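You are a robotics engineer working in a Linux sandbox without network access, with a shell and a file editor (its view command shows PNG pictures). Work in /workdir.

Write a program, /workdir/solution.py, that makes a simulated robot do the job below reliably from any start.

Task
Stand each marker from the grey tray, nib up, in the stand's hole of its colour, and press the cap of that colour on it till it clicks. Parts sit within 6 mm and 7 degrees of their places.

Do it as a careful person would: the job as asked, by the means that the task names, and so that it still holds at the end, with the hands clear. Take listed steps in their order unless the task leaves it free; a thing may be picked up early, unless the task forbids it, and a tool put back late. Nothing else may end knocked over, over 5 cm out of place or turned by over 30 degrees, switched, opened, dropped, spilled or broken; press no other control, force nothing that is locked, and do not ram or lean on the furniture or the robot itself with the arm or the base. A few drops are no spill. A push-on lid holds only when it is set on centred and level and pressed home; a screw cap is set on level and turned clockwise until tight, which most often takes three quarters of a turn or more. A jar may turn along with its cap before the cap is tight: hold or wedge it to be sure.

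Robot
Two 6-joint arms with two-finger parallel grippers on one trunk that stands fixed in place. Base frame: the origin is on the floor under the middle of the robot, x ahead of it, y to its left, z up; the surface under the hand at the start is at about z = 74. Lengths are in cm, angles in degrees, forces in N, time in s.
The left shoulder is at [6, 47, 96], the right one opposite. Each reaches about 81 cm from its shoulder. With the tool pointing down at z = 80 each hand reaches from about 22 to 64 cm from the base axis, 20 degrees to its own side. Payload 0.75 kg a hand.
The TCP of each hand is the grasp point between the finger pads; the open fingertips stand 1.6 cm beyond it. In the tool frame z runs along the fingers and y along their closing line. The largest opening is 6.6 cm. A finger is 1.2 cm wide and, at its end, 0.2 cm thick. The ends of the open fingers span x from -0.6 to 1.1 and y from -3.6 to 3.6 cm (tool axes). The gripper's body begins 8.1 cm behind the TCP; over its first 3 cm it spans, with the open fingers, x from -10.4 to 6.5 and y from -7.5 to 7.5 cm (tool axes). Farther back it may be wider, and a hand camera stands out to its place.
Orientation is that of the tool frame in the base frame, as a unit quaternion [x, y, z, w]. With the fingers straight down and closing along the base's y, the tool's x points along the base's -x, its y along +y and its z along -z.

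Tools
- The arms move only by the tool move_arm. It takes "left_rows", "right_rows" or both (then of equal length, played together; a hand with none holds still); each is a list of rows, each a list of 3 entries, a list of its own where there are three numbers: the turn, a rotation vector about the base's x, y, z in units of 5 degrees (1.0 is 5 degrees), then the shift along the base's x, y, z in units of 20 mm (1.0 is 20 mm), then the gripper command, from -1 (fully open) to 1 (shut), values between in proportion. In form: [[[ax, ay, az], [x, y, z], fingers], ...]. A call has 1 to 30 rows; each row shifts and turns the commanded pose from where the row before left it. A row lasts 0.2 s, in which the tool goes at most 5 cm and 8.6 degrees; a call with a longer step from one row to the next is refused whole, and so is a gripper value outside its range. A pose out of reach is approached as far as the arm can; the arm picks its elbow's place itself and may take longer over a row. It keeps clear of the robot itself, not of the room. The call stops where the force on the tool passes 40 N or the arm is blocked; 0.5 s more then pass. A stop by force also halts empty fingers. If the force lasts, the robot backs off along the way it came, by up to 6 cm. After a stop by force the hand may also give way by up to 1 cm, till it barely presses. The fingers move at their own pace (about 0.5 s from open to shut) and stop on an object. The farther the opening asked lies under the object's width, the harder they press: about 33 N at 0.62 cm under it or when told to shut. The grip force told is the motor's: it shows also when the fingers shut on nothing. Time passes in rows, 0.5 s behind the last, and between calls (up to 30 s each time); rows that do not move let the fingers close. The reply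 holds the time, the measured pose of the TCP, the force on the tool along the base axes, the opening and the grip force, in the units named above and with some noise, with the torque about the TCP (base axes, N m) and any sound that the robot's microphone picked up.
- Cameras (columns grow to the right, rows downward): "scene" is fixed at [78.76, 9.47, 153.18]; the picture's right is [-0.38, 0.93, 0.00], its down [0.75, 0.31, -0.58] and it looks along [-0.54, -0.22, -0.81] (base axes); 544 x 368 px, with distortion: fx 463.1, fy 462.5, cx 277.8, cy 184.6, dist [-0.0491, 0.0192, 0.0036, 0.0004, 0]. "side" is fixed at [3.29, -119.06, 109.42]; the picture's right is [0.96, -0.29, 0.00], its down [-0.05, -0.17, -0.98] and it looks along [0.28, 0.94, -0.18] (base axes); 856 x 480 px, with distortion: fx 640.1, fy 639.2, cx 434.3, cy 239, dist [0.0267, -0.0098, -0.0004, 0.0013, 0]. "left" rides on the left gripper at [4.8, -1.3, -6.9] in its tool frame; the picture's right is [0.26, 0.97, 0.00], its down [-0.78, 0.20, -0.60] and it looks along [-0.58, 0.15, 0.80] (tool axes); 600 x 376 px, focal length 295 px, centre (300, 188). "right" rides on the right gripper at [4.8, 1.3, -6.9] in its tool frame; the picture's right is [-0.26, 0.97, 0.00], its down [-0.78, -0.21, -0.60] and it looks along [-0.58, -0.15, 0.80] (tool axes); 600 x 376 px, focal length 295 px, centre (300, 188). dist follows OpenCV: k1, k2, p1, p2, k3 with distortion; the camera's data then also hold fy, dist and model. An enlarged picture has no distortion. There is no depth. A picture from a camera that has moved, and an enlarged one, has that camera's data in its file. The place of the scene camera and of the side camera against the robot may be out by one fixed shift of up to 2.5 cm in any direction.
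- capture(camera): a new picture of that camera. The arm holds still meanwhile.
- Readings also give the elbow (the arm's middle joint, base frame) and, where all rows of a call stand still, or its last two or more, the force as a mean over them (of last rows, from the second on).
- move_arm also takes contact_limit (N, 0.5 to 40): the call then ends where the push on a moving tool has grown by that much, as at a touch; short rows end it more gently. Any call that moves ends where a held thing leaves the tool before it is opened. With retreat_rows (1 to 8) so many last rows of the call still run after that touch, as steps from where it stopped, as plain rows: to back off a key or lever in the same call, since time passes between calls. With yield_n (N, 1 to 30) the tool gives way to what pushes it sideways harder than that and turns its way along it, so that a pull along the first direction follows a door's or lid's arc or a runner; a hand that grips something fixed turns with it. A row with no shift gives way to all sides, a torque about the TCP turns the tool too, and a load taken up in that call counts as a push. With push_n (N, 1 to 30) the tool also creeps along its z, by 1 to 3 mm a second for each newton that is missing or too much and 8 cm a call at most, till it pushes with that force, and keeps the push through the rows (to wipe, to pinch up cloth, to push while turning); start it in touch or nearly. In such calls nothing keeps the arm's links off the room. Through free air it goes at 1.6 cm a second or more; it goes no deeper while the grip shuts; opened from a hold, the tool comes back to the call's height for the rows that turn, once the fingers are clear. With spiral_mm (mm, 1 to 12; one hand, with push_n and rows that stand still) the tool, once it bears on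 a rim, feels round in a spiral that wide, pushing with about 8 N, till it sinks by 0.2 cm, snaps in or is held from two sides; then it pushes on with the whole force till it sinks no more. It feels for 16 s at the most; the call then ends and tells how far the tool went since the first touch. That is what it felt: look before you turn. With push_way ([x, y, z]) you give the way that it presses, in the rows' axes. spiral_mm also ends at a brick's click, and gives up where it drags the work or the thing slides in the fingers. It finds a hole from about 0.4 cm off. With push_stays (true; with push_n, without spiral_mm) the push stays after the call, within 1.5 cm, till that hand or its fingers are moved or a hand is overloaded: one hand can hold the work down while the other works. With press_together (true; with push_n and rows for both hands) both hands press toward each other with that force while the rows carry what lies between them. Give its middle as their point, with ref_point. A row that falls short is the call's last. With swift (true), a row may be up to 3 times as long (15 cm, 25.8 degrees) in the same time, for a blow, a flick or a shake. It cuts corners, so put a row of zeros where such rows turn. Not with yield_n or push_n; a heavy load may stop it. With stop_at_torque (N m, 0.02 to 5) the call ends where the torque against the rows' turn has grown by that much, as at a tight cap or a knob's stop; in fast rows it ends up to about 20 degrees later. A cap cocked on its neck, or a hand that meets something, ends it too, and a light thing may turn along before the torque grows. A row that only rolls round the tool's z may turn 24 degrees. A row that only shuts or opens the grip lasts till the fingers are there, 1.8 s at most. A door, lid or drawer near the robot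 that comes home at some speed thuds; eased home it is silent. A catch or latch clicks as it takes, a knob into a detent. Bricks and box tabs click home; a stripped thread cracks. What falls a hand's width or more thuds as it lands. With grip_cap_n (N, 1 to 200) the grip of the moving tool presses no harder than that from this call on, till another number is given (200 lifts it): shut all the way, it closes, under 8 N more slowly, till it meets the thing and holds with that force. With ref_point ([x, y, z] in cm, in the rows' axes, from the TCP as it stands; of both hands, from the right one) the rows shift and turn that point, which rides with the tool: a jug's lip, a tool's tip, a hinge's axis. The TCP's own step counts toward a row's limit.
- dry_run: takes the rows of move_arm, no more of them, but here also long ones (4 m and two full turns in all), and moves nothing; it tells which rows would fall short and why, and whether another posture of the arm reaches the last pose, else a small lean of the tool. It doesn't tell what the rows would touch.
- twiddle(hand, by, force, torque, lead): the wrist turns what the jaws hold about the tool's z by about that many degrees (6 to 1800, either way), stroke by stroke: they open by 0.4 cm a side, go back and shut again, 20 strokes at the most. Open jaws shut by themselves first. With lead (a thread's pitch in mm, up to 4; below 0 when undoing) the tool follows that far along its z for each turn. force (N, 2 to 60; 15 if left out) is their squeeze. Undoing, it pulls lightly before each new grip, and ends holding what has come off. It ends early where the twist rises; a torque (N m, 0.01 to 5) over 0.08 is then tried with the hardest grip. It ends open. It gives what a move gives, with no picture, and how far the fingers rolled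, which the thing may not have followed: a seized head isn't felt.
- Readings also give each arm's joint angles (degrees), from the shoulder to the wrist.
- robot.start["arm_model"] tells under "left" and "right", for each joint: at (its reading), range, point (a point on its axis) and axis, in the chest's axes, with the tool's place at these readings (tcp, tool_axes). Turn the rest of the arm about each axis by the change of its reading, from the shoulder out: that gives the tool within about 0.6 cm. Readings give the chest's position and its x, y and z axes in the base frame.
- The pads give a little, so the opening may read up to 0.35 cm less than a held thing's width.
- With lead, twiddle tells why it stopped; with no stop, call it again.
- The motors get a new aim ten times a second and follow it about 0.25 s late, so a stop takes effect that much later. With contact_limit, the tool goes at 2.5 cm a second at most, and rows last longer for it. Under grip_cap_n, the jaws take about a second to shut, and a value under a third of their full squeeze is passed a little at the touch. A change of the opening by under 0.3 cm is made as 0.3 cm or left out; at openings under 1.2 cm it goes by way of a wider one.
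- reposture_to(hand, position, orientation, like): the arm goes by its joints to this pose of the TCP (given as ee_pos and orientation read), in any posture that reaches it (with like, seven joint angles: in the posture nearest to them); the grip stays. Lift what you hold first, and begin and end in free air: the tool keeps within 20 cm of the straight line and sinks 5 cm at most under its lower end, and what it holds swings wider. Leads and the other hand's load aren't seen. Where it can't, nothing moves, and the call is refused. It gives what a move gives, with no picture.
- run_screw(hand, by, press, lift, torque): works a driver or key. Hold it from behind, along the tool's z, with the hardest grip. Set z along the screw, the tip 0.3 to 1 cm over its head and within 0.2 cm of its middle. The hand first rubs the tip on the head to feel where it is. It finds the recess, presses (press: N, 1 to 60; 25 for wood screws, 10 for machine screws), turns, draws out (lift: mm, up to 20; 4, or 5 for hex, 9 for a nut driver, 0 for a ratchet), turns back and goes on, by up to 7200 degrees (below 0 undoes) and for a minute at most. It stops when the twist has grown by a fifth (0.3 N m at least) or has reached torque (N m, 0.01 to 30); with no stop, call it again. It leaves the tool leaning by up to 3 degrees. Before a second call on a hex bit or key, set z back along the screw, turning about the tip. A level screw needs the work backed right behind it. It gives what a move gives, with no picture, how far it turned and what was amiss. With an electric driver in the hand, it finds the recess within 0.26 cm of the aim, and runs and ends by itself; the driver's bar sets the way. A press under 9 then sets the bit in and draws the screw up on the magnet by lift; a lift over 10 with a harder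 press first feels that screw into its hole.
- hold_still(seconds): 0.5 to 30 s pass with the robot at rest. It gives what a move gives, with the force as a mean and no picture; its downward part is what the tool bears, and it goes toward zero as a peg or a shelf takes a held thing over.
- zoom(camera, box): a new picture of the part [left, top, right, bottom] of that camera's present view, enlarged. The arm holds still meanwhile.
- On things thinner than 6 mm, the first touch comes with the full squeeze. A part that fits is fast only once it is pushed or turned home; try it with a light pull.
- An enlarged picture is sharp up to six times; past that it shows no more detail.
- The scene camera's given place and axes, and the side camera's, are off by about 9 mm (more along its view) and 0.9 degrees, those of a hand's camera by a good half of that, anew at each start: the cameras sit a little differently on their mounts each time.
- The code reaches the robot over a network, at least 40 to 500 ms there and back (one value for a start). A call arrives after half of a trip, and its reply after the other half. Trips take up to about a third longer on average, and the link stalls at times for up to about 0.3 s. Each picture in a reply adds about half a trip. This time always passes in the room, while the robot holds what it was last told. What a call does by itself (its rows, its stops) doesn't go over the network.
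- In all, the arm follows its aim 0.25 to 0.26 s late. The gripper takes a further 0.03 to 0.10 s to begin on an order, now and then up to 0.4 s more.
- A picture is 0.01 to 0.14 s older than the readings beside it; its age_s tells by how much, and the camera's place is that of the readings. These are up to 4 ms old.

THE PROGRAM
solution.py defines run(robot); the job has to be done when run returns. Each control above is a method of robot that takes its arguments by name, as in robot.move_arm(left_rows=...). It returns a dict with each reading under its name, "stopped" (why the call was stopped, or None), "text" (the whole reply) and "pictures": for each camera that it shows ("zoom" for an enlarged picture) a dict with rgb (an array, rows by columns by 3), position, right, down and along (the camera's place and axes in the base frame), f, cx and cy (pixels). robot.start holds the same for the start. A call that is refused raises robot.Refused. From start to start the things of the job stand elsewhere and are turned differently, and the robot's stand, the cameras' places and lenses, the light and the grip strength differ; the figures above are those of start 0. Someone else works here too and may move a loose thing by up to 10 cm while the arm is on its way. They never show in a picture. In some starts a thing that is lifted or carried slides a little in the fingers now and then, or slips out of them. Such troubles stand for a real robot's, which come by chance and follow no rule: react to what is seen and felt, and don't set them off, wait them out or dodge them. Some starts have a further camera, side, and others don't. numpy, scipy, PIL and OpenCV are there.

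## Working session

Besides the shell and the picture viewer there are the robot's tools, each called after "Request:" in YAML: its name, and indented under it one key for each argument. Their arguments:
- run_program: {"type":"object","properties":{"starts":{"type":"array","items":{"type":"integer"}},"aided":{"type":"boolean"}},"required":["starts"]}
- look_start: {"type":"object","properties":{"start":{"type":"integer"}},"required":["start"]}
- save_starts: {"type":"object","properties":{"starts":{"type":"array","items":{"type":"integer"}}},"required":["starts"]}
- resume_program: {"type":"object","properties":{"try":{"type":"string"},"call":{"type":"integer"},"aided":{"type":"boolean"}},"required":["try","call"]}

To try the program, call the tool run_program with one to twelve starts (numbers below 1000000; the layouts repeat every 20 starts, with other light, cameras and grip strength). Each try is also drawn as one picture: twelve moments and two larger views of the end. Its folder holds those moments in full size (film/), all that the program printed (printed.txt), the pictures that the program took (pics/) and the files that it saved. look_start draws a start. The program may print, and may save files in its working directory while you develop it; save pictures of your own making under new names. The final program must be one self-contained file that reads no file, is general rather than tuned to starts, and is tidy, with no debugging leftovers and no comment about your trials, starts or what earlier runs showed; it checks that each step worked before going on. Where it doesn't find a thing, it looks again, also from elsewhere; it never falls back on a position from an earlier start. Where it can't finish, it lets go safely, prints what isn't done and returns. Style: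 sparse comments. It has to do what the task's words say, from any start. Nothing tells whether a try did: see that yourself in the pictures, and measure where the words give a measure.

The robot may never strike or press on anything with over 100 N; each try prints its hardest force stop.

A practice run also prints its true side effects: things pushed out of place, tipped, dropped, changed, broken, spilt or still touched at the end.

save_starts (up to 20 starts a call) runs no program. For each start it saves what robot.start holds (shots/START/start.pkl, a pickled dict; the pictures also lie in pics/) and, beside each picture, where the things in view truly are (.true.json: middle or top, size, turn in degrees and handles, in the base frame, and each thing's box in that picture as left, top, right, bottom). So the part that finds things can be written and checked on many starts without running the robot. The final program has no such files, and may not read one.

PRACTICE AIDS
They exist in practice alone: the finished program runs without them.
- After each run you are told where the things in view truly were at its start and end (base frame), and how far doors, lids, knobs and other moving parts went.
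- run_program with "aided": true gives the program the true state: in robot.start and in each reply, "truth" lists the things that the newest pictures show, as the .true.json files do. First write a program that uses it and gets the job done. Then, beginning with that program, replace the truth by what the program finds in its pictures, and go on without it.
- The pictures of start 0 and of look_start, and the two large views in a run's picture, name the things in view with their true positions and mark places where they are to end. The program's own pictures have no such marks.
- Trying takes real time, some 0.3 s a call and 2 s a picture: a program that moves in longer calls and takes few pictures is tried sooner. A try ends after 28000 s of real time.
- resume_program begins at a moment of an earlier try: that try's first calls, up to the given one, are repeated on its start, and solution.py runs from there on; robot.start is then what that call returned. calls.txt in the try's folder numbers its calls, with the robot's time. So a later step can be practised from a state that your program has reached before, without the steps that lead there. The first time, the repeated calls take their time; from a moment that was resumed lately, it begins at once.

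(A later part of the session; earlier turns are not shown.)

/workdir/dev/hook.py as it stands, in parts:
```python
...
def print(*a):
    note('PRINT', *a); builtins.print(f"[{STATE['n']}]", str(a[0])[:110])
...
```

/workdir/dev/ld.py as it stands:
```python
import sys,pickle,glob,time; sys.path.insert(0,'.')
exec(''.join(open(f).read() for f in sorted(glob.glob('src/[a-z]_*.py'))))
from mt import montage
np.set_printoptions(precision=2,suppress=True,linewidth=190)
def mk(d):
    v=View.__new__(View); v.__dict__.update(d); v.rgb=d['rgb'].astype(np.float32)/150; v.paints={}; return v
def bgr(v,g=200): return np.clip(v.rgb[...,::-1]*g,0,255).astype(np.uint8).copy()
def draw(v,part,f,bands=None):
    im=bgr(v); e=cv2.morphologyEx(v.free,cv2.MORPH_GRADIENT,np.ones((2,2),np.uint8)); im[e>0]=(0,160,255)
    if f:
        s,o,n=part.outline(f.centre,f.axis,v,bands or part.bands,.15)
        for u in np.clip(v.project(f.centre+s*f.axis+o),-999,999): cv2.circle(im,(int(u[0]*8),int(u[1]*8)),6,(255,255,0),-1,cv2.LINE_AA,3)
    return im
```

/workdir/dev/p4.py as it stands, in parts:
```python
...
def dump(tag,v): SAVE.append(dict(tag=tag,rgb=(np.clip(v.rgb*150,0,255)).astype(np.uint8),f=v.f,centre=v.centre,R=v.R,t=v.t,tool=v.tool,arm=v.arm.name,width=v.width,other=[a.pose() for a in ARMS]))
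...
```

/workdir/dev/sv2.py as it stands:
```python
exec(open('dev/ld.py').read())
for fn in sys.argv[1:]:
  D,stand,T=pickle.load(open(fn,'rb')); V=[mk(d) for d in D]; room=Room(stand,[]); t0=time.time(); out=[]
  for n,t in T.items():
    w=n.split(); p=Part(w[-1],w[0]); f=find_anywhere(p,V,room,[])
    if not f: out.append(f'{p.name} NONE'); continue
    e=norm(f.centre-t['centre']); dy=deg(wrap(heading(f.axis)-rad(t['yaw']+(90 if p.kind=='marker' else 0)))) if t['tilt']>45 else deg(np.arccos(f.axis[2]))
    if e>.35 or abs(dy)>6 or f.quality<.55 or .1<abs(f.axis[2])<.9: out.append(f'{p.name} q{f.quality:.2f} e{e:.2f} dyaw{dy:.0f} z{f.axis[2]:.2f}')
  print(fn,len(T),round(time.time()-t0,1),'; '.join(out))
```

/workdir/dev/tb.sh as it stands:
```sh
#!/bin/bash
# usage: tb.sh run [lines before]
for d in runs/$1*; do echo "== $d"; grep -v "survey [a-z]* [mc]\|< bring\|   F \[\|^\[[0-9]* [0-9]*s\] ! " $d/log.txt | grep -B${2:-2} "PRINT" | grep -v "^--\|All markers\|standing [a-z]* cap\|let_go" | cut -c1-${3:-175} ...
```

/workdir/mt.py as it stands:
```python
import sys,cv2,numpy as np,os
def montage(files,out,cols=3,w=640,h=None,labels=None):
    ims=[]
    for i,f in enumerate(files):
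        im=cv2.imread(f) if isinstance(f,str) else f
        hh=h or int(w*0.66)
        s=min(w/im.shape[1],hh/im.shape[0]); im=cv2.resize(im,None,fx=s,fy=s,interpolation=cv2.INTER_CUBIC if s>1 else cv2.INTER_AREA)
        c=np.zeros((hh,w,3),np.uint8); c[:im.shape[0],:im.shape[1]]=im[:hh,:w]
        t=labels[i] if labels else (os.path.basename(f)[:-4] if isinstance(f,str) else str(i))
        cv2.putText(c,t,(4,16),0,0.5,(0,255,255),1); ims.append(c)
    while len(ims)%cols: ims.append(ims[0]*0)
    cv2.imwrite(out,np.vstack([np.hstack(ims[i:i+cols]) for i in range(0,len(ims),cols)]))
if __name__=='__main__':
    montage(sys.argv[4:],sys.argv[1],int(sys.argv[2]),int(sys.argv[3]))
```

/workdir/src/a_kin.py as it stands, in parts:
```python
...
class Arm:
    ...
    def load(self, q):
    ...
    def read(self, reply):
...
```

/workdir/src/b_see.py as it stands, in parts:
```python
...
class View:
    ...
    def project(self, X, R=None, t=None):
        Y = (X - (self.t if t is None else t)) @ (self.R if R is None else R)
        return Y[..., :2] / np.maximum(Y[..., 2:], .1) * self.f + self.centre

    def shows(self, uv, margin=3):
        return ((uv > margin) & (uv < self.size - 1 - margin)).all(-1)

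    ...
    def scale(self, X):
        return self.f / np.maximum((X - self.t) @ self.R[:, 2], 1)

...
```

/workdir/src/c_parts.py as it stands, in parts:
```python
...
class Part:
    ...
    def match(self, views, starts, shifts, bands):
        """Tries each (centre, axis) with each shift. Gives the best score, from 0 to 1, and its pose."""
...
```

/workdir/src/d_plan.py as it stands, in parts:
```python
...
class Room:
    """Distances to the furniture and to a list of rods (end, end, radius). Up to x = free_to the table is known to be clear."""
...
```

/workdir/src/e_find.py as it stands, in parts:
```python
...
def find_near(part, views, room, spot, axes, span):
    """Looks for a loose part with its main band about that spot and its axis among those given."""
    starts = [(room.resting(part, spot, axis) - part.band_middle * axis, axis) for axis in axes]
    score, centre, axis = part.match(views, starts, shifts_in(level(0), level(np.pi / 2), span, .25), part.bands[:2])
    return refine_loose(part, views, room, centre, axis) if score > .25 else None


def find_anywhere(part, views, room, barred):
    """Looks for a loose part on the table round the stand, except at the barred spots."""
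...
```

```bash
cd /workdir; dev/tb.sh 010 3 200 | head -150; ls runs/010_start10 | head -80
```

```text
== runs/010_start10
[84 237s] standing red marker q 0.78 c [52.26  1.37 82.59] yaw -126 tilt 0.1 | err [-0.14  0.67 -0.01] tyaw -104.0 ttilt 0 off [-0.09 -0.03  0.02]
[89 255s] near red cap q 0.67 c [36.48 -6.11 75.49] yaw -73 tilt 90.1 | err [0.18 0.49 0.29] tyaw -98.0 ttilt 91 
[89 255s] > take red cap right cost 1.9 gap 0.14 open 2.68 c [-0.45  0.    0.73] tilt 20 q [ 47.  42.  89.  26.  42. 102.]
[99 278s] PRINT the fingers missed the red cap
[149 401s] near blue marker NONE [47.5, -25.9, 75.3]
[149 401s] PRINT the blue marker is not where it was
[149 401s] > survey 
[171 463s] near blue marker NONE [47.5, -25.9, 75.3]
[171 463s] PRINT the blue marker is not where it was
[171 463s] > survey 
[193 525s] near blue marker NONE [47.5, -25.9, 75.3]
[193 525s] PRINT the blue marker is not where it was
[193 525s] > survey 
[215 585s] near blue marker NONE [47.5, -25.9, 75.3]
[215 585s] PRINT the blue marker is not where it was
[215 585s] > survey 
[237 647s] near blue marker NONE [47.5, -25.9, 75.3]
[237 647s] PRINT the blue marker is not where it was
[335 887s] standing black marker q 0.82 c [50.26 10.8  82.57] yaw 160 tilt 0.2 | err [-0.24  0.6   0.07] tyaw -107.0 ttilt 0 off [0.03 0.04 0.01]
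[341 910s] near black cap NONE [32.9, -20.0, 74.8]
[341 910s] PRINT the black cap is not where it was
[424 1113s] > take purple cap left cost 3.6 gap -0.01 open 2.56 c [-0.49  0.    1.45] tilt -10 q [-46.  38.  94. -17.  52.  65.]
[429 1123s] < take 1.31
[430 1126s] move_arm left stopped in row 7 (left hand): the held thing left the tool; the commanded pose is now the measured one  F [-4.2  3.3  0.1] w 0.0
[430 1126s] PRINT stopped in row 7 (left hand): the held thing left the tool; the commanded pose is now the measured one
[431 1127s] > survey 
[453 1181s] near purple cap NONE [32.7, 11.0, 75.1]
[453 1181s] PRINT the purple cap is not where it was
[670 1689s] move_arm right  {'heard': 'snap'} F [-0.9 -3.6 11.5] w 1.28
[678 1710s] PRINT Not done: blue marker, blue cap
== runs/010_start2
[294 657s] near black marker q 0.83 c [46.92 11.89 75.18] yaw -0 tilt 89.8 | err [ 0.42 -0.11 -0.02] tyaw -90.0 ttilt 90 
[294 657s] > take black marker left cost 0.9 gap 0.52 open 2.68 c [1.12 0.   1.09] tilt 10 q [-38.  61.  48.  -6.  79. -36.]
[301 669s] settle 3 [ 0.26 -0.21  0.43] 0.97
[303 672s] PRINT the fingers missed the black marker
[621 1392s] near yellow marker q 0.71 c [47.54  7.3  75.09] yaw -0 tilt 90.1 | err [ 0.44 -0.1  -0.01] tyaw -90.0 ttilt 90 
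[621 1392s] > take yellow marker left cost 0.9 gap 0.49 open 2.54 c [0.4  0.   0.95] tilt 0 q [-43.  61.  46.  -0.  72. -43.]
[630 1406s] settle 7 [ 0.05  0.09 -0.06] 0.13
[636 1415s] PRINT the fingers missed the yellow marker
[677 1499s] standing yellow marker q 0.68 c [52.84  0.51 81.53] yaw 34 tilt 0.2 | err [ 0.54 -0.09  0.03] tyaw -117.0 ttilt 0 off [-0.04 -0.08 -0.01]
[683 1519s] near yellow cap NONE [45.9, -20.5, 75.1]
[683 1519s] PRINT the yellow cap is not where it was
[723 1609s] move_arm right  {'heard': 'snap'} F [-1.3 -1.2  9.9] w 1.29
== runs/010_start3
[237 596s] held green cap q 0.60 c [ 50.32 -15.84  90.46] yaw 151 tilt 7.4 | err [ 0.02 -0.64  0.16] tyaw 152.0 ttilt 1 slid [ 0.02 -0.   -0.14] [ 0.02 -6.71  0.44]
[237 596s] standing green marker q 0.66 c [ 50.48 -15.93  82.57] yaw -54 tilt 0.1 | err [ 0.18 -0.73  0.17] tyaw -86.0 ttilt 0 off [-0.05 -0.09  0.  ]
[245 611s] settle 7 [-0.04  0.07 -0.01] 1.26
[245 611s] PRINT a pose is out of reach
[370 913s] near purple marker q 0.42 c [45.18 16.39 75.28] yaw 169 tilt 90.2 | err [-1.92 -0.11  0.18] tyaw -102.0 ttilt 90 
[370 913s] PRINT the purple marker is not where it was
[412 1015s] standing purple marker q 0.75 c [ 47.05 -10.19  81.69] yaw 12 tilt 0.6 | err [ 0.15 -0.79  0.19] tyaw -128.0 ttilt 0 off [-0.02 -0.02 -0.03]
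[418 1039s] near purple cap NONE [45.8, -24.8, 75.1]
[418 1039s] PRINT the purple cap is not where it was
[632 1533s] move_arm left  {'heard': 'snap'} F [-4.2  7.1  8.7] w 1.32
== runs/010_start7
[619 1574s] move_arm right  {'heard': 'snap'} F [-1.  -4.1 24.2] w 1.3
== runs/010_start8
[533 1332s] move_arm left  {'heard': 'snap'} F [-0.4  0.6  7.7] w 1.29
== runs/010_start9
[206 472s] standing green marker q 0.76 c [47.27 -9.04 82.65] yaw -58 tilt 0.2 | err [ 0.27 -0.34  0.25] tyaw -75.0 ttilt 0 off [-0.02  0.01  0.02]
[212 494s] near green cap NONE [35.0, 4.1, 75.2]
[212 494s] PRINT the green cap is not where it was
[239 560s] near green cap q 0.60 c [35.4   3.84 75.45] yaw -87 tilt 89.8 | err [ 0.4  -0.26  0.25] tyaw 95.0 ttilt 91 
[242 573s] near green cap q 0.78 c [35.32  3.78 75.39] yaw 94 tilt 89.7 | err [ 0.32 -0.32  0.19] tyaw 95.0 ttilt 91 
[245 586s] near green cap q 0.63 c [35.41  3.84 75.45] yaw -87 tilt 89.8 | err [ 0.41 -0.26  0.25] tyaw 95.0 ttilt 91 
[245 586s] PRINT no steady view of the green cap
[290 668s] held green cap q 0.58 c [47.11 -9.21 90.2 ] yaw 45 tilt 1.0 | err [ 0.21 -0.41  0.3 ] tyaw -166.0 ttilt 179 slid [0.01 0.01 0.01] [ 0.04 -0.3  -0.13]
[290 668s] standing green marker q 0.49 c [47.25 -9.11 82.64] yaw -162 tilt 0.9 | err [ 0.35 -0.31  0.24] tyaw -73.0 ttilt 0 off [-0.04 -0.06  0.01]
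[295 676s] settle 4 [-0.02  0.02  0.01] 0.47
[297 680s] PRINT the green cap does not click
[381 855s] standing black marker q 0.81 c [47.31  5.31 82.65] yaw 110 tilt 0.5 | err [ 0.31 -0.49  0.25] tyaw -106.0 ttilt 0 off [-0.04 -0.04  0.02]
[386 876s] near black cap NONE [36.0, -4.0, 76.1]
[386 876s] PRINT the black cap is not where it was
[386 876s] > survey 
[407 918s] near black cap q 0.46 c [ 24.36 -37.76  75.02] yaw 89 tilt 90.0 | err [-11.64 -33.76  -1.08] tyaw 90.0 ttilt 0 
[407 918s] PRINT the black cap is not where it was
[454 1012s] near purple marker q 0.30 c [35.25 21.61 75.33] yaw -173 tilt 90.2 | err [-1.95  0.11  0.23] tyaw -90.0 ttilt 90 
[454 1012s] PRINT the purple marker is not where it was
[717 1577s] move_arm left  {'heard': 'snap'} F [ 1.3 -4.6 10.1] w 1.34
calls.txt
film
film.png
log.txt
o0064_near_red_marker.jpg
o0074_held_red_marker.jpg
o0084_stand_red_marker.jpg
o0089_near_red_cap.jpg
o0121_near_red_cap.jpg
o0131_held_red_cap.jpg
o0131_stand_red_marker.jpg
o0143_stand_red_cap.jpg
o0149_near_blue_marker.jpg
o0171_near_blue_marker.jpg
o0193_near_blue_marker.jpg
o0215_near_blue_marker.jpg
o0237_near_blue_marker.jpg
o0258_near_green_marker.jpg
o0268_held_green_marker.jpg
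o0277_stand_green_marker.jpg
o0282_near_green_cap.jpg
o0285_near_green_cap.jpg
o0296_held_green_cap.jpg
o0296_stand_green_marker.jpg
o0309_stand_green_cap.jpg
o0314_near_black_marker.jpg
o0327_held_black_marker.jpg
o0335_stand_black_marker.jpg
o0341_near_black_cap.jpg
o0363_near_black_cap.jpg
o0366_near_black_cap.jpg
o0379_held_black_cap.jpg
o0379_stand_black_marker.jpg
o0393_stand_black_cap.jpg
o0397_near_purple_marker.jpg
o0409_held_purple_marker.jpg
o0417_stand_purple_marker.jpg
o0421_near_purple_cap.jpg
o0424_near_purple_cap.jpg
o0453_near_purple_cap.jpg
o0473_near_pink_cap.jpg
o0486_near_purple_cap.jpg
o0497_held_purple_cap.jpg
o0497_stand_purple_marker.jpg
o0510_stand_purple_cap.jpg
o0515_near_pink_marker.jpg
o0526_held_pink_marker.jpg
o0535_stand_pink_marker.jpg
o0540_near_pink_cap.jpg
o0550_held_pink_cap.jpg
o0550_stand_pink_marker.jpg
o0566_stand_pink_cap.jpg
o0571_near_orange_marker.jpg
o0581_held_orange_marker.jpg
o0588_stand_orange_marker.jpg
o0593_near_orange_cap.jpg
o0606_held_orange_cap.jpg
o0606_stand_orange_marker.jpg
o0618_stand_orange_cap.jpg
o0623_near_yellow_marker.jpg
o0635_held_yellow_marker.jpg
o0643_stand_yellow_marker.jpg
o0648_near_yellow_cap.jpg
o0660_held_yellow_cap.jpg
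o0660_stand_yellow_marker.jpg
o0675_stand_yellow_cap.jpg
pics
printed.txt
s0062.pkl
s0116.pkl
s0167.pkl
s0189.pkl
s0211.pkl
s0233.pkl
s0255.pkl
s0359.pkl
s0449.pkl
s0470.pkl
solution.py
v0064_near_red_marker.pkl
```

```bash
cd /workdir; python3 dev/sv2.py runs/010*/s0*.pkl 2>&1 | cut -c1-300
```

```text
runs/010_start10/s0062.pkl 16 7.3 yellow marker q0.73 e0.44 dyaw1 z0.01; pink marker q0.70 e0.65 dyaw1 z0.00; purple marker q0.69 e0.48 dyaw1 z0.00; orange marker q0.57 e0.69 dyaw1 z-0.01; black marker q0.69 e0.38 dyaw1 z0.01; blue marker q0.67 e0.74 dyaw1 z-0.00; red marker q0.84 e0.46 dyaw1 z0.00;
runs/010_start10/s0116.pkl 16 5.8 yellow marker q0.78 e0.36 dyaw1 z0.00; pink marker q0.74 e0.68 dyaw1 z-0.01; purple marker q0.62 e0.36 dyaw2 z-0.01; orange marker q0.58 e0.70 dyaw0 z0.00; black marker q0.80 e0.41 dyaw1 z-0.00; blue marker q0.66 e0.77 dyaw1 z0.00; red marker NONE; green marker q0.4
runs/010_start10/s0167.pkl 16 4.7 yellow marker NONE; pink marker q0.69 e0.64 dyaw0 z0.00; purple marker q0.80 e0.40 dyaw1 z0.02; orange marker q0.57 e0.68 dyaw1 z0.01; black marker q0.76 e0.45 dyaw1 z0.01; blue marker q0.71 e0.78 dyaw0 z-0.00; red marker NONE; green marker q0.47 e0.63 dyaw-0 z-0.02
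runs/010_start10/s0189.pkl 16 6.2 yellow marker q0.75 e0.38 dyaw1 z0.01; pink marker q0.70 e0.69 dyaw0 z0.01; purple marker q0.78 e0.39 dyaw1 z0.00; orange marker q0.56 e0.70 dyaw0 z-0.00; black marker q0.77 e0.44 dyaw1 z-0.00; blue marker q0.68 e0.76 dyaw1 z-0.01; red marker NONE; green marker q0.5
runs/010_start10/s0211.pkl 16 5.4 yellow marker q0.71 e0.35 dyaw1 z-0.00; pink marker q0.68 e0.70 dyaw0 z-0.01; purple marker q0.62 e0.36 dyaw2 z-0.01; orange marker q0.58 e0.70 dyaw0 z0.00; black marker q0.81 e0.41 dyaw1 z-0.00; blue marker q0.67 e0.77 dyaw1 z0.00; red marker NONE; green marker q0.
runs/010_start10/s0233.pkl 16 4.2 yellow marker NONE; pink marker q0.69 e0.62 dyaw0 z-0.00; purple marker q0.79 e0.41 dyaw1 z0.02; orange marker q0.57 e0.66 dyaw0 z0.01; black marker q0.76 e0.47 dyaw1 z0.01; blue marker q0.71 e0.75 dyaw0 z-0.00; red marker NONE; green marker q0.47 e0.66 dyaw0 z-0.01
runs/010_start10/s0255.pkl 16 6.3 yellow marker q0.76 e0.36 dyaw1 z0.01; pink marker q0.69 e0.67 dyaw0 z0.01; purple marker q0.75 e0.37 dyaw1 z0.00; orange marker q0.59 e0.68 dyaw0 z-0.00; black marker q0.78 e0.42 dyaw1 z-0.00; blue marker q0.67 e0.74 dyaw1 z-0.00; red marker NONE; green marker q0.4
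runs/010_start10/s0359.pkl 16 5.3 yellow marker q0.72 e0.37 dyaw1 z-0.00; pink marker q0.72 e0.66 dyaw0 z-0.00; purple marker q0.69 e0.38 dyaw1 z0.01; orange marker q0.58 e0.71 dyaw0 z0.00; black marker NONE; blue marker q0.69 e0.77 dyaw1 z0.00; red marker NONE; green marker NONE; black cap q0.59 e0
runs/010_start10/s0449.pkl 16 2.8 yellow marker NONE; pink marker NONE; purple marker NONE; orange marker q0.70 e0.71 dyaw1 z0.00; black marker NONE; blue marker q0.81 e0.76 dyaw1 z-0.00; red marker NONE; green marker NONE; black cap q0.48 e29.96 dyaw90 z-0.00; blue cap q0.67 e0.51 dyaw85 z-0.02; re
runs/010_start10/s0470.pkl 16 5.3 yellow marker q0.75 e0.38 dyaw1 z0.01; pink marker q0.73 e0.67 dyaw1 z0.01; purple marker NONE; orange marker q0.62 e0.70 dyaw1 z-0.00; black marker q0.45 e33.85 dyaw90 z-0.01; blue marker q0.66 e0.76 dyaw1 z-0.00; red marker NONE; green marker NONE; black cap q0.72
runs/010_start2/s0062.pkl 16 7.6 yellow marker q0.70 e0.48 dyaw-0 z-0.01; pink marker q0.75 e0.43 dyaw-0 z-0.01; purple marker q0.72 e0.52 dyaw-0 z-0.01; orange marker q0.65 e0.40 dyaw-0 z-0.01; black marker q0.78 e0.48 dyaw0 z-0.01; blue marker q0.81 e0.37 dyaw-0 z-0.01; red marker q0.87 e0.52 dyaw
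runs/010_start2/s0320.pkl 16 5.0 yellow marker q0.78 e0.46 dyaw-0 z0.00; pink marker q0.82 e0.42 dyaw-0 z-0.01; purple marker q0.66 e0.55 dyaw-0 z-0.01; orange marker q0.72 e0.40 dyaw-1 z-0.01; black marker q0.79 e0.46 dyaw-0 z-0.01; blue marker NONE; red marker NONE; green marker NONE; black cap q0
runs/010_start2/s0653.pkl 16 2.9 yellow marker q0.75 e0.50 dyaw0 z-0.01; pink marker NONE; purple marker NONE; orange marker NONE; black marker NONE; blue marker NONE; red marker NONE; green marker NONE; black cap q0.52 e25.64 dyaw90 z-0.00; blue cap NONE; red cap q0.48 e11.63 dyaw1 z1.00; green cap
runs/010_start2/s0701.pkl 16 3.5 yellow marker NONE; pink marker NONE; purple marker NONE; orange marker NONE; black marker NONE; blue marker NONE; red marker NONE; green marker NONE; black cap q0.51 e26.80 dyaw90 z0.00; blue cap q0.45 e20.92 dyaw90 z0.00; red cap NONE; green cap NONE; yellow cap q0
runs/010_start3/s0064.pkl 16 6.8 yellow marker q0.64 e0.79 dyaw-0 z-0.00; pink marker q0.76 e0.67 dyaw-0 z-0.01; purple marker q0.60 e0.83 dyaw-1 z-0.01; orange marker q0.67 e0.68 dyaw-0 z-0.02; black marker q0.66 e0.80 dyaw-0 z-0.00; blue marker q0.84 e0.66 dyaw-0 z-0.01; red marker q0.81 e0.84 dya
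runs/010_start3/s0273.pkl 16 4.9 yellow marker q0.66 e0.85 dyaw-0 z0.00; pink marker q0.84 e0.69 dyaw-1 z-0.01; purple marker q0.65 e1.89 dyaw180 z-0.00; orange marker q0.64 e0.66 dyaw-1 z-0.02; black marker q0.81 e0.81 dyaw-0 z-0.00; blue marker NONE; red marker NONE; green marker NONE; black cap q
runs/010_start3/s0388.pkl 16 3.6 yellow marker q0.66 e0.80 dyaw0 z-0.01; pink marker q0.76 e0.69 dyaw-0 z-0.00; purple marker q0.60 e0.81 dyaw-1 z-0.01; orange marker q0.80 e0.67 dyaw0 z0.00; black marker NONE; blue marker NONE; red marker NONE; green marker NONE; black cap q0.69 e26.59 dyaw3 z1.00;
runs/010_start3/s0436.pkl 16 4.9 yellow marker q0.62 e0.80 dyaw0 z-0.01; pink marker q0.81 e0.67 dyaw-1 z-0.01; purple marker NONE; orange marker q0.72 e0.67 dyaw-0 z-0.01; black marker NONE; blue marker NONE; red marker NONE; green marker NONE; black cap q0.60 e26.73 dyaw178 z-1.00; blue cap NONE; 
runs/010_start7/s0062.pkl 16 7.4 yellow marker q0.70 e0.47 dyaw0 z-0.01; pink marker q0.74 e0.56 dyaw0 z-0.01; purple marker q0.66 e0.50 dyaw0 z-0.01; orange marker q0.65 e0.68 dyaw0 z-0.01; black marker q0.73 e0.45 dyaw1 z-0.02; blue marker q0.85 e0.67 dyaw0 z-0.01; red marker q0.84 e0.47 dyaw0 z-0
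runs/010_start8/s0064.pkl 16 7.4 yellow marker q0.67 e0.67 dyaw-0 z-0.00; pink marker q0.77 e0.55 dyaw-0 z-0.00; purple marker q0.66 e0.74 dyaw-1 z-0.01; orange marker q0.66 e0.49 dyaw-1 z-0.01; black marker q0.72 e0.73 dyaw0 z-0.01; blue marker q0.82 e0.48 dyaw-1 z-0.01; red marker q0.85 e0.77 dyaw
runs/010_start9/s0062.pkl 16 7.4 yellow marker q0.69 e0.64 dyaw-0 z0.00; pink marker q0.75 e0.41 dyaw-0 z-0.00; purple marker q0.50 e0.67 dyaw-0 z-0.01; orange marker q0.69 e0.39 dyaw-0 z-0.01; black marker q0.53 e0.62 dyaw0 z0.01; blue marker q0.86 e0.40 dyaw-0 z-0.00; red marker q0.70 e0.66 dyaw0 
runs/010_start9/s0230.pkl 16 5.3 yellow marker q0.75 e0.68 dyaw-1 z-0.01; pink marker q0.79 e0.42 dyaw-0 z-0.01; purple marker q0.52 e1.81 dyaw180 z-0.02; orange marker q0.67 e0.38 dyaw-0 z-0.00; black marker q0.57 e0.64 dyaw0 z-0.01; blue marker NONE; red marker NONE; green marker NONE; black cap q
runs/010_start9/s0262.pkl 16 5.2 yellow marker q0.64 e0.62 dyaw-0 z0.01; pink marker q0.80 e0.42 dyaw-0 z0.00; purple marker q0.49 e0.63 dyaw-0 z0.00; orange marker q0.74 e0.39 dyaw-0 z0.01; black marker q0.58 e0.62 dyaw-0 z-0.00; blue marker NONE; red marker NONE; green marker NONE; black cap q0.69
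runs/010_start9/s0327.pkl 16 5.9 yellow marker q0.69 e0.62 dyaw-0 z0.00; pink marker q0.86 e0.43 dyaw-0 z0.00; purple marker q0.48 e0.64 dyaw-0 z-0.00; orange marker q0.76 e0.40 dyaw-0 z-0.00; black marker q0.57 e0.60 dyaw1 z0.03; blue marker NONE; red marker NONE; green marker NONE; black cap q0.62
runs/010_start9/s0404.pkl 16 5.0 yellow marker q0.63 e0.67 dyaw0 z-0.01; pink marker q0.87 e0.44 dyaw-0 z-0.00; purple marker q0.47 e1.81 dyaw180 z-0.01; orange marker q0.68 e0.39 dyaw-1 z-0.01; black marker NONE; blue marker NONE; red marker NONE; green marker NONE; black cap q0.71 e36.73 dyaw90 z-
runs/010_start9/s0425.pkl 16 5.1 yellow marker q0.65 e0.63 dyaw-0 z0.01; pink marker q0.78 e0.43 dyaw-0 z0.00; purple marker q0.48 e1.81 dyaw179 z-0.02; orange marker q0.72 e0.39 dyaw-0 z0.01; black marker NONE; blue marker NONE; red marker NONE; green marker NONE; black cap q0.77 e0.56 dyaw1 z1.00;
runs/010_start9/s0472.pkl 16 5.7 yellow marker q0.70 e0.64 dyaw-0 z0.00; pink marker q0.75 e0.40 dyaw-0 z0.00; purple marker q0.48 e0.68 dyaw0 z-0.01; orange marker q0.71 e0.39 dyaw-0 z-0.01; black marker NONE; blue marker NONE; red marker NONE; green marker NONE; black cap q0.62 e27.06 dyaw90 z0.00
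```

```bash
cd /workdir; cat > dev/sv3.py <<'EOF'
exec(open('dev/ld.py').read())
fn=sys.argv[1]; D,stand,T=pickle.load(open(fn,'rb')); V=[mk(d) for d in D]; room=Room(stand,[])
p=Part(sys.argv[3],sys.argv[2]); f=find_anywhere(p,V,room,[]); print(f)
t=[t for n,t in T.items() if n.split()[0]==p.colour and n.split()[-1]==p.kind][0]; print(t)
ims=[]
for v in V:
    uv=v.project(f.centre)
    if v.shows(uv):
        im=draw(v,p,None); r=int(9*v.scale(f.centre)); x,y=map(int,uv); im=cv2.copyMakeBorder(im,r,r,r,r,0)[y:y+2*r,x:x+2*r]; ims.append(cv2.resize(im,(500,500),interpolation=cv2.INTER_CUBIC))
cv2.imwrite('view/a.png',np.hstack(ims[:3]))
EOF
python3 dev/sv3.py runs/010_start9/s0404.pkl purple marker
```

```text
Fit(quality=np.float64(0.4748462401390737), centre=array([35.43, 21.19, 75.34]), axis=array([-1.  ,  0.  , -0.01]))
{'name': 'purple sketch marker', 'centre': [37.2, 21.5, 75.1], 'size': [1.5, 1.4, 13.0], 'yaw': -90.0, 'tilt': 90, 'foot_top_z': [74.4, 75.8]}
```

View /workdir/view/a.png

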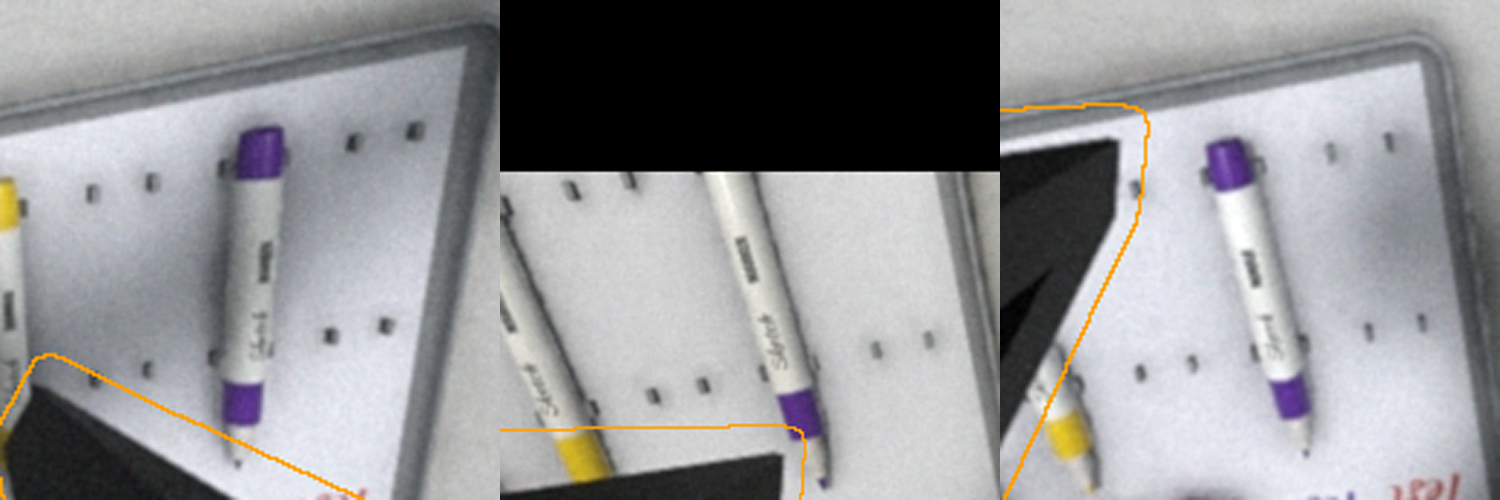

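```bash
cd /workdir; python3 mt.py view/a.png 3 500 runs/010_start10/o0149_near_blue_marker.jpg runs/010_start10/o0089_near_red_cap.jpg runs/010_start10/o0341_near_black_cap.jpg runs/010_start10/o0258_near_green_marker.jpg runs/010_start10/o0424_near_purple_cap.jpg runs/010_start10/o0397_near_purple_marker.jpg; grep -h "near purple marker\|near orange marker" runs/010*/log.txt | cut -c1-80
```

```text
[397 1042s] near purple marker q 0.90 c [37.43 24.09 75.26] yaw 13 tilt 90.2 | e
[571 1456s] near orange marker q 0.56 c [ 47.77 -20.64  75.27] yaw 12 tilt 90.3 
[384 848s] near purple marker q 0.82 c [47.64 16.39 75.09] yaw -0 tilt 90.2 | er
[539 1205s] near orange marker q 0.84 c [ 47.5  -29.73  75.1 ] yaw -0 tilt 90.4 
[370 913s] near purple marker q 0.42 c [45.18 16.39 75.28] yaw 169 tilt 90.2 | e
[391 969s] near purple marker q 0.70 c [47.58 15.76 75.26] yaw -12 tilt 90.7 | e
[531 1307s] near orange marker q 0.79 c [ 37.54 -29.18  75.25] yaw -12 tilt 90.8
[342 886s] near purple marker q 0.93 c [42.41 31.72 74.91] yaw 0 tilt 90.4 | err
[476 1212s] near orange marker q 0.86 c [ 42.85 -14.36  74.9 ] yaw 0 tilt 90.6 |
[291 744s] near purple marker q 0.90 c [43.09 16.19 75.13] yaw -0 tilt 90.6 | er
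[411 1030s] near orange marker q 0.81 c [ 42.92 -29.96  75.15] yaw -0 tilt 90.2 
[454 1012s] near purple marker q 0.30 c [35.25 21.61 75.33] yaw -173 tilt 90.2 |
[475 1058s] near purple marker q 0.74 c [37.8  21.15 75.29] yaw 0 tilt 90.8 | er
[603 1335s] near orange marker q 0.84 c [ 37.37 -24.76  75.33] yaw -1 tilt 90.1 
```

View /workdir/view/a.png

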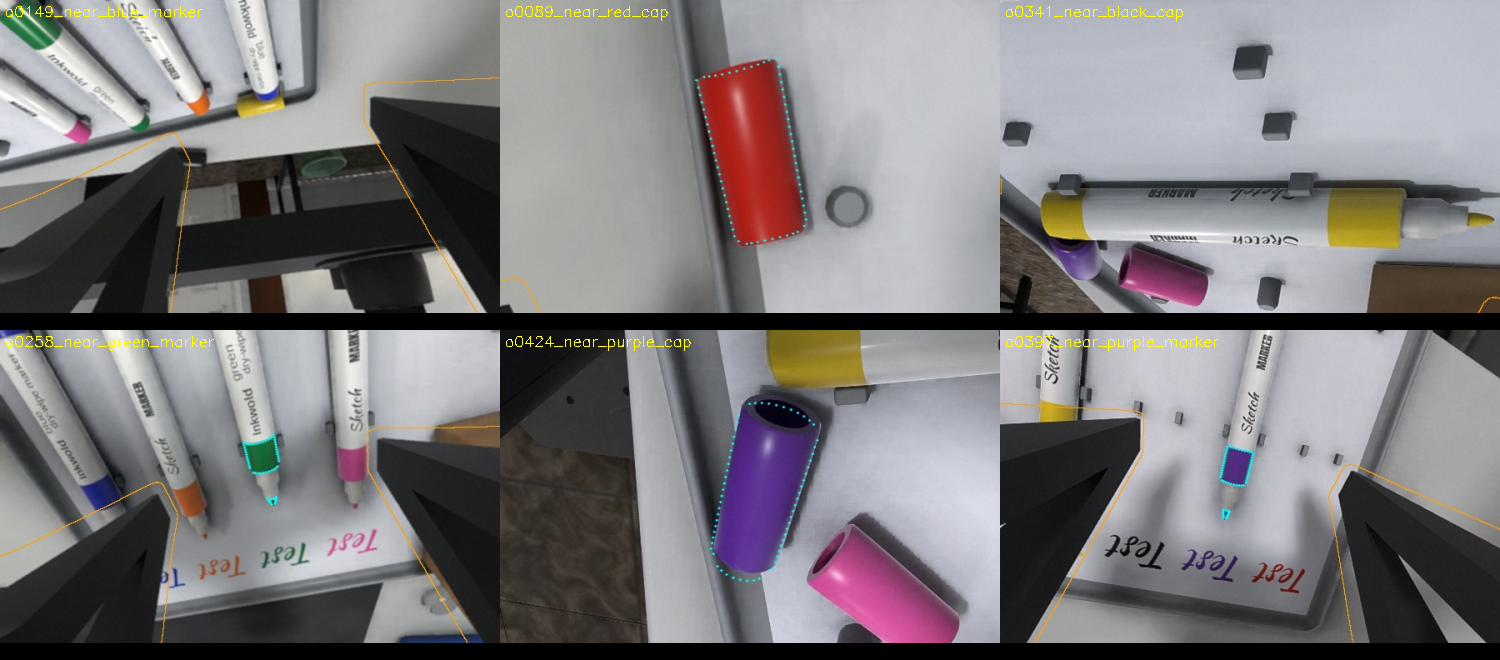

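```bash
cd /workdir; cat > dev/sv4.py <<'EOF'
exec(open('dev/ld.py').read())
from multiprocessing import Pool
def one(fn):
  global find_near
  D,stand,T=pickle.load(open(fn,'rb')); V=[mk(d) for d in D]; room=Room(stand,[]); out=[]
  base=find_near.__dict__.get('b',find_near)
  def fn2(part,views,*a):
    f=base(part,views,*a)
    if f: got.append((f,part.match(views,[(f.centre,f.axis)],np.zeros((1,3)),part.bands[:2])[0],len(views)))
    return f
  fn2.b=base; find_near=fn2
  for n,t in T.items():
    w=n.split(); p=Part(w[-1],w[0]); got=[]
    if t['centre'][2]>79: continue
    find_anywhere(p,V,room,[])
    out.append((fn,p.name,t,[(tuple(f),c,k) for f,c,k in got],stand))
  return out
if __name__=='__main__':
  r=sum(Pool(8).map(one,sorted(glob.glob('runs/009*/s0*.pkl')+glob.glob('runs/010*/s0*.pkl'))),[])
  pickle.dump(r,open('dev/cand.pkl','wb'))
EOF
nproc; time python3 dev/sv4.py; cat > dev/sv5.py <<'EOF'
exec(open('dev/ld.py').read())
r=pickle.load(open('dev/cand.pkl','rb'))
tr=[];fa=[]
for fn,name,t,got,stand in r:
    good=[]
    for (q,c,a),s,k in got:
        ok=norm(c-t['centre'])<1.1 and (abs(a[2])<.7)==(45<t['tilt']<135)
        (tr if ok else fa).append((q,s,name,fn[5:],c,a,k,norm(c-t['centre'])))
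        if ok: good.append(q)
    if not good: print('MISS',fn,name,t['centre'],t['tilt'])
print(len(tr),len(fa))
best={}
for x in tr: best[x[2:4]]=max(best.get(x[2:4],(0,0)),x,key=lambda y:y[0]+y[1])
print('worst true'); 
for x in sorted(best.values(),key=lambda x:x[0]+x[1])[:14]: print('%.2f %.2f'%x[:2],*x[2:7])
print('best false')
for x in sorted(fa,key=lambda x:-x[0]-x[1]):
    if x[7]>3 or 'cap' in x[2]:
        if x[0]+x[1]>1.12: print('%.2f %.2f'%x[:2],*x[2:7],round(x[7],1))
EOF
python3 dev/sv5.py | cut -c1-150 | head -90
```

```text
2
MISS runs/009_start0/s0277.pkl purple cap [36.6, -7.3, 75.1] 91
MISS runs/009_start0/s0446.pkl orange cap [42.8, -6.1, 75.1] 91
MISS runs/009_start0/s0537.pkl purple cap [36.6, -7.3, 75.1] 91
MISS runs/010_start10/s0167.pkl yellow marker [39.6, 14.9, 75.2] 90
MISS runs/010_start10/s0167.pkl green cap [51.5, 35.3, 74.8] 91
MISS runs/010_start10/s0167.pkl purple cap [33.1, 10.9, 75.1] 91
MISS runs/010_start10/s0233.pkl yellow marker [39.6, 14.9, 75.2] 90
MISS runs/010_start10/s0233.pkl green cap [51.5, 35.3, 74.8] 91
MISS runs/010_start10/s0233.pkl purple cap [33.1, 10.9, 75.1] 91
MISS runs/010_start10/s0449.pkl yellow marker [39.6, 14.9, 75.2] 90
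MISS runs/010_start10/s0449.pkl pink marker [45.5, -12.5, 75.2] 90
MISS runs/010_start10/s0449.pkl pink cap [35.8, 9.0, 75.2] 91
MISS runs/010_start10/s0449.pkl purple cap [32.7, 11.0, 75.1] 91
MISS runs/010_start10/s0449.pkl orange cap [39.9, 35.6, 74.7] 91
MISS runs/010_start3/s0273.pkl purple cap [45.8, -24.8, 75.1] 91
MISS runs/010_start9/s0327.pkl black cap [36.0, -4.0, 76.1] 0
MISS runs/010_start9/s0425.pkl orange cap [30.3, 7.5, 75.1] 91
388 1187
worst true
0.56 0.50 orange marker 010_start10/s0189.pkl [ 47.68 -20.73  75.35] [ 0.98  0.21 -0.  ] 4
0.57 0.50 orange marker 010_start10/s0233.pkl [ 47.68 -20.77  75.32] [0.98 0.22 0.01] 4
0.58 0.50 orange marker 010_start10/s0359.pkl [ 47.7  -20.72  75.31] [0.98 0.21 0.  ] 4
0.58 0.49 orange marker 010_start10/s0116.pkl [ 47.71 -20.74  75.32] [0.98 0.21 0.  ] 4
0.57 0.52 orange marker 010_start10/s0167.pkl [ 47.7  -20.77  75.33] [0.98 0.22 0.01] 4
0.57 0.52 orange marker 010_start10/s0062.pkl [ 47.49 -20.85  75.34] [ 0.98  0.22 -0.01] 4
0.47 0.62 purple marker 010_start9/s0230.pkl [37.83 21.21 75.27] [ 1.    0.01 -0.02] 4
0.59 0.51 orange marker 010_start10/s0255.pkl [ 47.68 -20.75  75.36] [ 0.98  0.22 -0.  ] 4
0.58 0.53 orange marker 010_start10/s0211.pkl [ 47.7  -20.73  75.31] [0.98 0.21 0.  ] 4
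0.47 0.71 green marker 010_start10/s0233.pkl [ 45.99 -16.58  75.36] [ 0.98  0.21 -0.01] 3
0.48 0.70 purple marker 010_start9/s0327.pkl [37.73 21.23 75.35] [ 1. -0. -0.] 4
0.47 0.71 green marker 010_start10/s0167.pkl [ 46.01 -16.62  75.34] [ 0.98  0.2  -0.02] 3
0.47 0.71 purple marker 010_start9/s0404.pkl [37.77 21.19 75.28] [ 1.  0. -0.] 4
0.48 0.71 purple marker 010_start9/s0425.pkl [37.77 21.22 75.27] [ 1. -0.  0.] 4
best false
0.79 0.96 orange cap 010_start8/s0064.pkl [ 36.88 -29.87  76.02] [-0.03 -0.07  1.  ] 1 45.8
0.74 0.99 yellow cap 010_start10/s0116.pkl [33.97 13.74 76.12] [ 0.02 -0.21  0.98] 1 40.9
0.79 0.92 purple cap 010_start3/s0064.pkl [42.02 17.17 76.12] [-0.01  0.1   0.99] 1 42.2
0.74 0.96 orange cap 010_start2/s0062.pkl [ 41.91 -29.72  75.96] [-0.02 -0.08  1.  ] 1 32.9
0.72 0.97 pink cap 010_start9/s0404.pkl [ 31.53 -15.51  76.17] [ 0.02 -0.2  -0.98] 1 35.3
0.72 0.97 yellow cap 010_start9/s0404.pkl [31.98 11.97 76.19] [-0.03 -0.2   0.98] 1 14.2
0.67 1.00 yellow cap 010_start10/s0211.pkl [33.97 13.73 76.13] [ 0.02 -0.2   0.98] 1 40.9
0.69 0.96 pink cap 010_start2/s0320.pkl [ 51.03 -20.6   75.94] [0.08 0.01 1.  ] 1 15.6
0.72 0.92 purple cap 010_start3/s0388.pkl [42.04 17.15 76.11] [0.02 0.05 1.  ] 1 42.1
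0.67 0.96 pink cap 010_start9/s0230.pkl [ 31.54 -15.47  76.18] [ 0.02 -0.21 -0.98] 1 35.2
0.75 0.88 purple cap 010_start10/s0449.pkl [32.6  11.58 76.11] [-0.03  0.01  1.  ] 1 1.2
0.74 0.89 orange cap 010_start10/s0449.pkl [39.16 35.31 75.71] [ 0.09 -0.03  1.  ] 1 1.3
0.63 0.99 yellow cap 010_start10/s0116.pkl [42.81 16.03 76.1 ] [0.06 0.02 1.  ] 1 42.7
0.71 0.88 pink cap 010_start10/s0116.pkl [ 48.98 -11.31  76.1 ] [-0.01 -0.09  1.  ] 1 24.2
0.73 0.85 orange cap 010_start9/s0425.pkl [30.37  6.57 76.17] [ 0.02 -0.03  1.  ] 1 1.4
0.61 0.96 yellow cap 010_start3/s0273.pkl [48.95  6.33 76.1 ] [-0.05  0.05  1.  ] 1 17.2
0.62 0.89 purple cap 009_start0/s0366.pkl [45.74 16.59 76.01] [0.14 0.09 0.99] 1 25.6
0.61 0.89 purple cap 009_start0/s0623.pkl [45.73 16.62 76.01] [0.14 0.09 0.99] 1 25.6
0.61 0.89 purple cap 010_start3/s0273.pkl [ 45.22 -25.11  76.1 ] [-0.01  0.03  1.  ] 1 1.2
0.76 0.69 purple cap 010_start10/s0233.pkl [33.03 10.58 76.11] [0.05 0.   1.  ] 1 1.1
0.72 0.72 purple cap 010_start10/s0167.pkl [33.03 10.58 76.1 ] [0.05 0.   1.  ] 1 1.1
0.69 0.73 black cap 010_start10/s0255.pkl [40.25 20.15 76.28] [-0.04 -0.01  1.  ] 2 40.8
0.55 0.86 yellow cap 010_start10/s0359.pkl [33.84 13.58 76.12] [-0.02  0.19 -0.98] 1 40.9
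0.50 0.91 pink cap 010_start10/s0116.pkl [ 40.13 -13.07  76.12] [-0.08  0.12  0.99] 1 22.5
0.61 0.79 blue cap 010_start10/s0233.pkl [ 50.16 -24.78  76.22] [-0.16  0.    0.99] 2 26.6
0.63 0.75 green cap 009_start0/s0064.pkl [ 43.86 -24.64  76.14] [-0.03  0.03  1.  ] 2 32.4
0.64 0.73 black cap 010_start10/s0189.pkl [40.34 19.82 76.24] [-0.02 -0.07  1.  ] 2 40.5
0.49 0.87 pink cap 010_start10/s0211.pkl [ 40.1  -13.06  76.12] [-0.08  0.13  0.99] 1 22.5
0.64 0.72 black cap 010_start10/s0062.pkl [40.05 19.67 76.24] [-0.01 -0.06  1.  ] 2 40.3
0.48 0.88 pink cap 010_start10/s0359.pkl [ 40.08 -13.06  76.12] [-0.08  0.12  0.99] 1 22.5
0.62 0.73 black cap 010_start9/s0327.pkl [39.52 16.84 76.28] [-0.05 -0.03  1.  ] 2 21.1
0.60 0.73 black cap 010_start9/s0062.pkl [39.54 16.82 76.29] [-0.05 -0.01  1.  ] 2 21.1
0.60 0.69 red cap 010_start9/s0062.pkl [39.53 25.74 76.34] [-0.05 -0.05  1.  ] 3 37.4
0.64 0.64 black cap 010_start10/s0233.pkl [40.42 19.49 76.26] [0.01 0.   1.  ] 1 40.2
0.58 0.70 red cap 010_start7/s0062.pkl [44.11 36.37 75.95] [-0.02 -0.04  1.  ] 3 57.6
0.50 0.78 blue cap 010_start10/s0211.pkl [ 50.35 -24.83  76.27] [-0.18 -0.12  0.98] 3 26.7
0.61 0.67 green cap 010_start3/s0064.pkl [ 40.28 -24.85  76.25] [-0.04  0.04  1.  ] 2 46.6
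0.58 0.69 blue cap 009_start0/s0064.pkl [ 43.81 -34.04  76.19] [-0.03  0.03  1.  ] 3 26.2
0.55 0.72 blue cap 010_start9/s0062.pkl [ 39.1  -29.33  76.37] [-0.04  0.02  1.  ] 3 32.8
0.55 0.73 purple cap 010_start10/s0062.pkl [31.63 22.84 76.16] [-0.05  0.08  1.  ] 2 12.2
0.58 0.69 blue cap 010_start2/s0062.pkl [ 49.29 -34.21  76.16] [-0.02  0.04  1.  ] 3 25.2
0.57 0.68 red cap 010_start10/s0062.pkl [37.91 28.75 76.32] [-0.01 -0.02  1.  ] 3 35.4
0.63 0.62 black cap 010_start10/s0167.pkl [40.42 19.47 76.26] [0.   0.01 1.  ] 1 40.2
0.60 0.63 green cap 010_start9/s0062.pkl [ 39.17 -19.88  76.32] [-0.04  0.01  1.  ] 2 24.4
0.49 0.72 purple cap 010_start10/s0359.pkl [31.85 22.99 76.16] [-0.07  0.14  0.99] 2 12.2
0.49 0.69 red cap 010_start3/s0064.pkl [50.36 19.93 76.32] [-0.05  0.    1.  ] 3 27.8
0.51 0.68 purple cap 010_start9/s0404.pkl [32.05 21.5  76.24] [-0.07  0.13  0.99] 2 34.0
0.52 0.67 red cap 009_start1/s0066.pkl [49.36 25.73 76.22] [-0.06 -0.03  1.  ] 3 31.0
0.49 0.69 red cap 009_start0/s0064.pkl [44.06 21.   76.19] [-0.05 -0.04  1.  ] 3 31.7
0.49 0.69 blue cap 010_start10/s0470.pkl [ 50.47 -24.74  76.27] [-0.07 -0.01  1.  ] 3 26.7
0.55 0.63 purple cap 010_start9/s0062.pkl [32.02 21.47 76.25] [-0.07  0.07  0.99] 2 34.0
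0.51 0.67 blue cap 010_start8/s0064.pkl [ 44.21 -34.48  76.17] [-0.02 -0.03 -1.  ] 3 44.6
0.63 0.55 black cap 010_start7/s0062.pkl [44.13 27.11 75.9 ] [-0.03 -0.02  1.  ] 2 44.6
0.55 0.63 black cap 009_start0/s0277.pkl [44.1  11.85 76.18] [-0.05 -0.08  1.  ] 2 38.1
0.47 0.70 yellow cap 010_start2/s0320.pkl [42.06  7.21 75.97] [-0.01 -0.1   0.99] 1 23.0
0.52 0.66 purple cap 010_start8/s0064.pkl [37.12 16.39 76.04] [-0.03  0.08  1.  ] 2 32.0
real	1m31.491s
user	2m48.845s
sys	0m1.228s
```

```bash
cd /workdir; grep -A14 "take yellow marker" runs/010_start2/log.txt | head -24 | cut -c1-170; sed -n 620,638p runs/010_start2/calls.txt | cut -c1-200
```

```text
[621 1392s] > take yellow marker left cost 0.9 gap 0.49 open 2.54 c [0.4  0.   0.95] tilt 0 q [-43.  61.  46.  -0.  72. -43.]
[623 1396s] move_arm left   F [ 15.6 -15.8  -3.2] w 2.59
[624 1397s] move_arm left   F [ 7.  -6.8 -2.4] w 2.59
[625 1398s] move_arm left   F [ 11.  -10.9  -1.9] w 2.59
[628 1403s] move_arm left   F [-8.9  7.7 -0.2] w 2.59
[630 1406s] settle 7 [ 0.05  0.09 -0.06] 0.13
[631 1408s] move_arm left   F [10.9 -9.3 -0.9] w 2.59
[634 1412s] move_arm left   F [-11.   11.2   1.6] w 2.59
[635 1413s] move_arm left   F [-6.9  6.1  0.4] w 2.59
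[636 1415s] move_arm left   F [ 15.4 -13.8  -1.7] w 2.59
[636 1415s] ! take the fingers missed the yellow marker
[636 1415s] PRINT the fingers missed the yellow marker
[636 1415s] > survey 
[637 1419s] move_arm left   F [-11.7  21.2  -4.6] w 2.59
[639 1422s] move_arm left   F [-8.1  7.5 -5.7] w 2.59
--
[657 1461s] > take yellow marker left cost 0.9 gap 0.51 open 2.54 c [0.4  0.   0.95] tilt 0 q [-43.  61.  47.  -0.  72. -43.]
[658 1462s] move_arm left   F [10.9 -9.5 -0.1] w 2.59
[659 1465s] move_arm left   F [-11.6  10.8   0.9] w 2.59
[661 1468s] move_arm left   F [ 7.  -6.5 -2.8] w 2.59
[663 1471s] < take 1.33
[664 1474s] move_arm left   F [ 14.1 -13.9  -2.9] w 1.33
[665 1478s] move_arm left   F [ 11.1 -14.3  -6.1] w 1.33
[669 1487s] held yellow marker q 0.62 c [52.85  0.48 86.83] yaw -107 tilt 0.1 | err [ 0.55 -0.12  0.03] tyaw -116.0 ttilt 0 slid [-0.16 -0.05 -0.05] [-0.   -0.08  0.08]
620 1391.9 s move_arm
621 1392.0 s zoom
622 1393.3 s move_arm
623 1395.7 s move_arm
624 1397.1 s move_arm
625 1398.5 s move_arm
626 1399.9 s move_arm
627 1401.3 s move_arm
628 1402.7 s move_arm
629 1404.2 s move_arm
630 1405.6 s move_arm
631 1407.8 s move_arm
632 1409.2 s move_arm
633 1410.6 s move_arm
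634 1412.0 s move_arm
635 1413.0 s move_arm
636 1415.0 s move_arm
637 1418.6 s move_arm
638 1418.7 s capture
```

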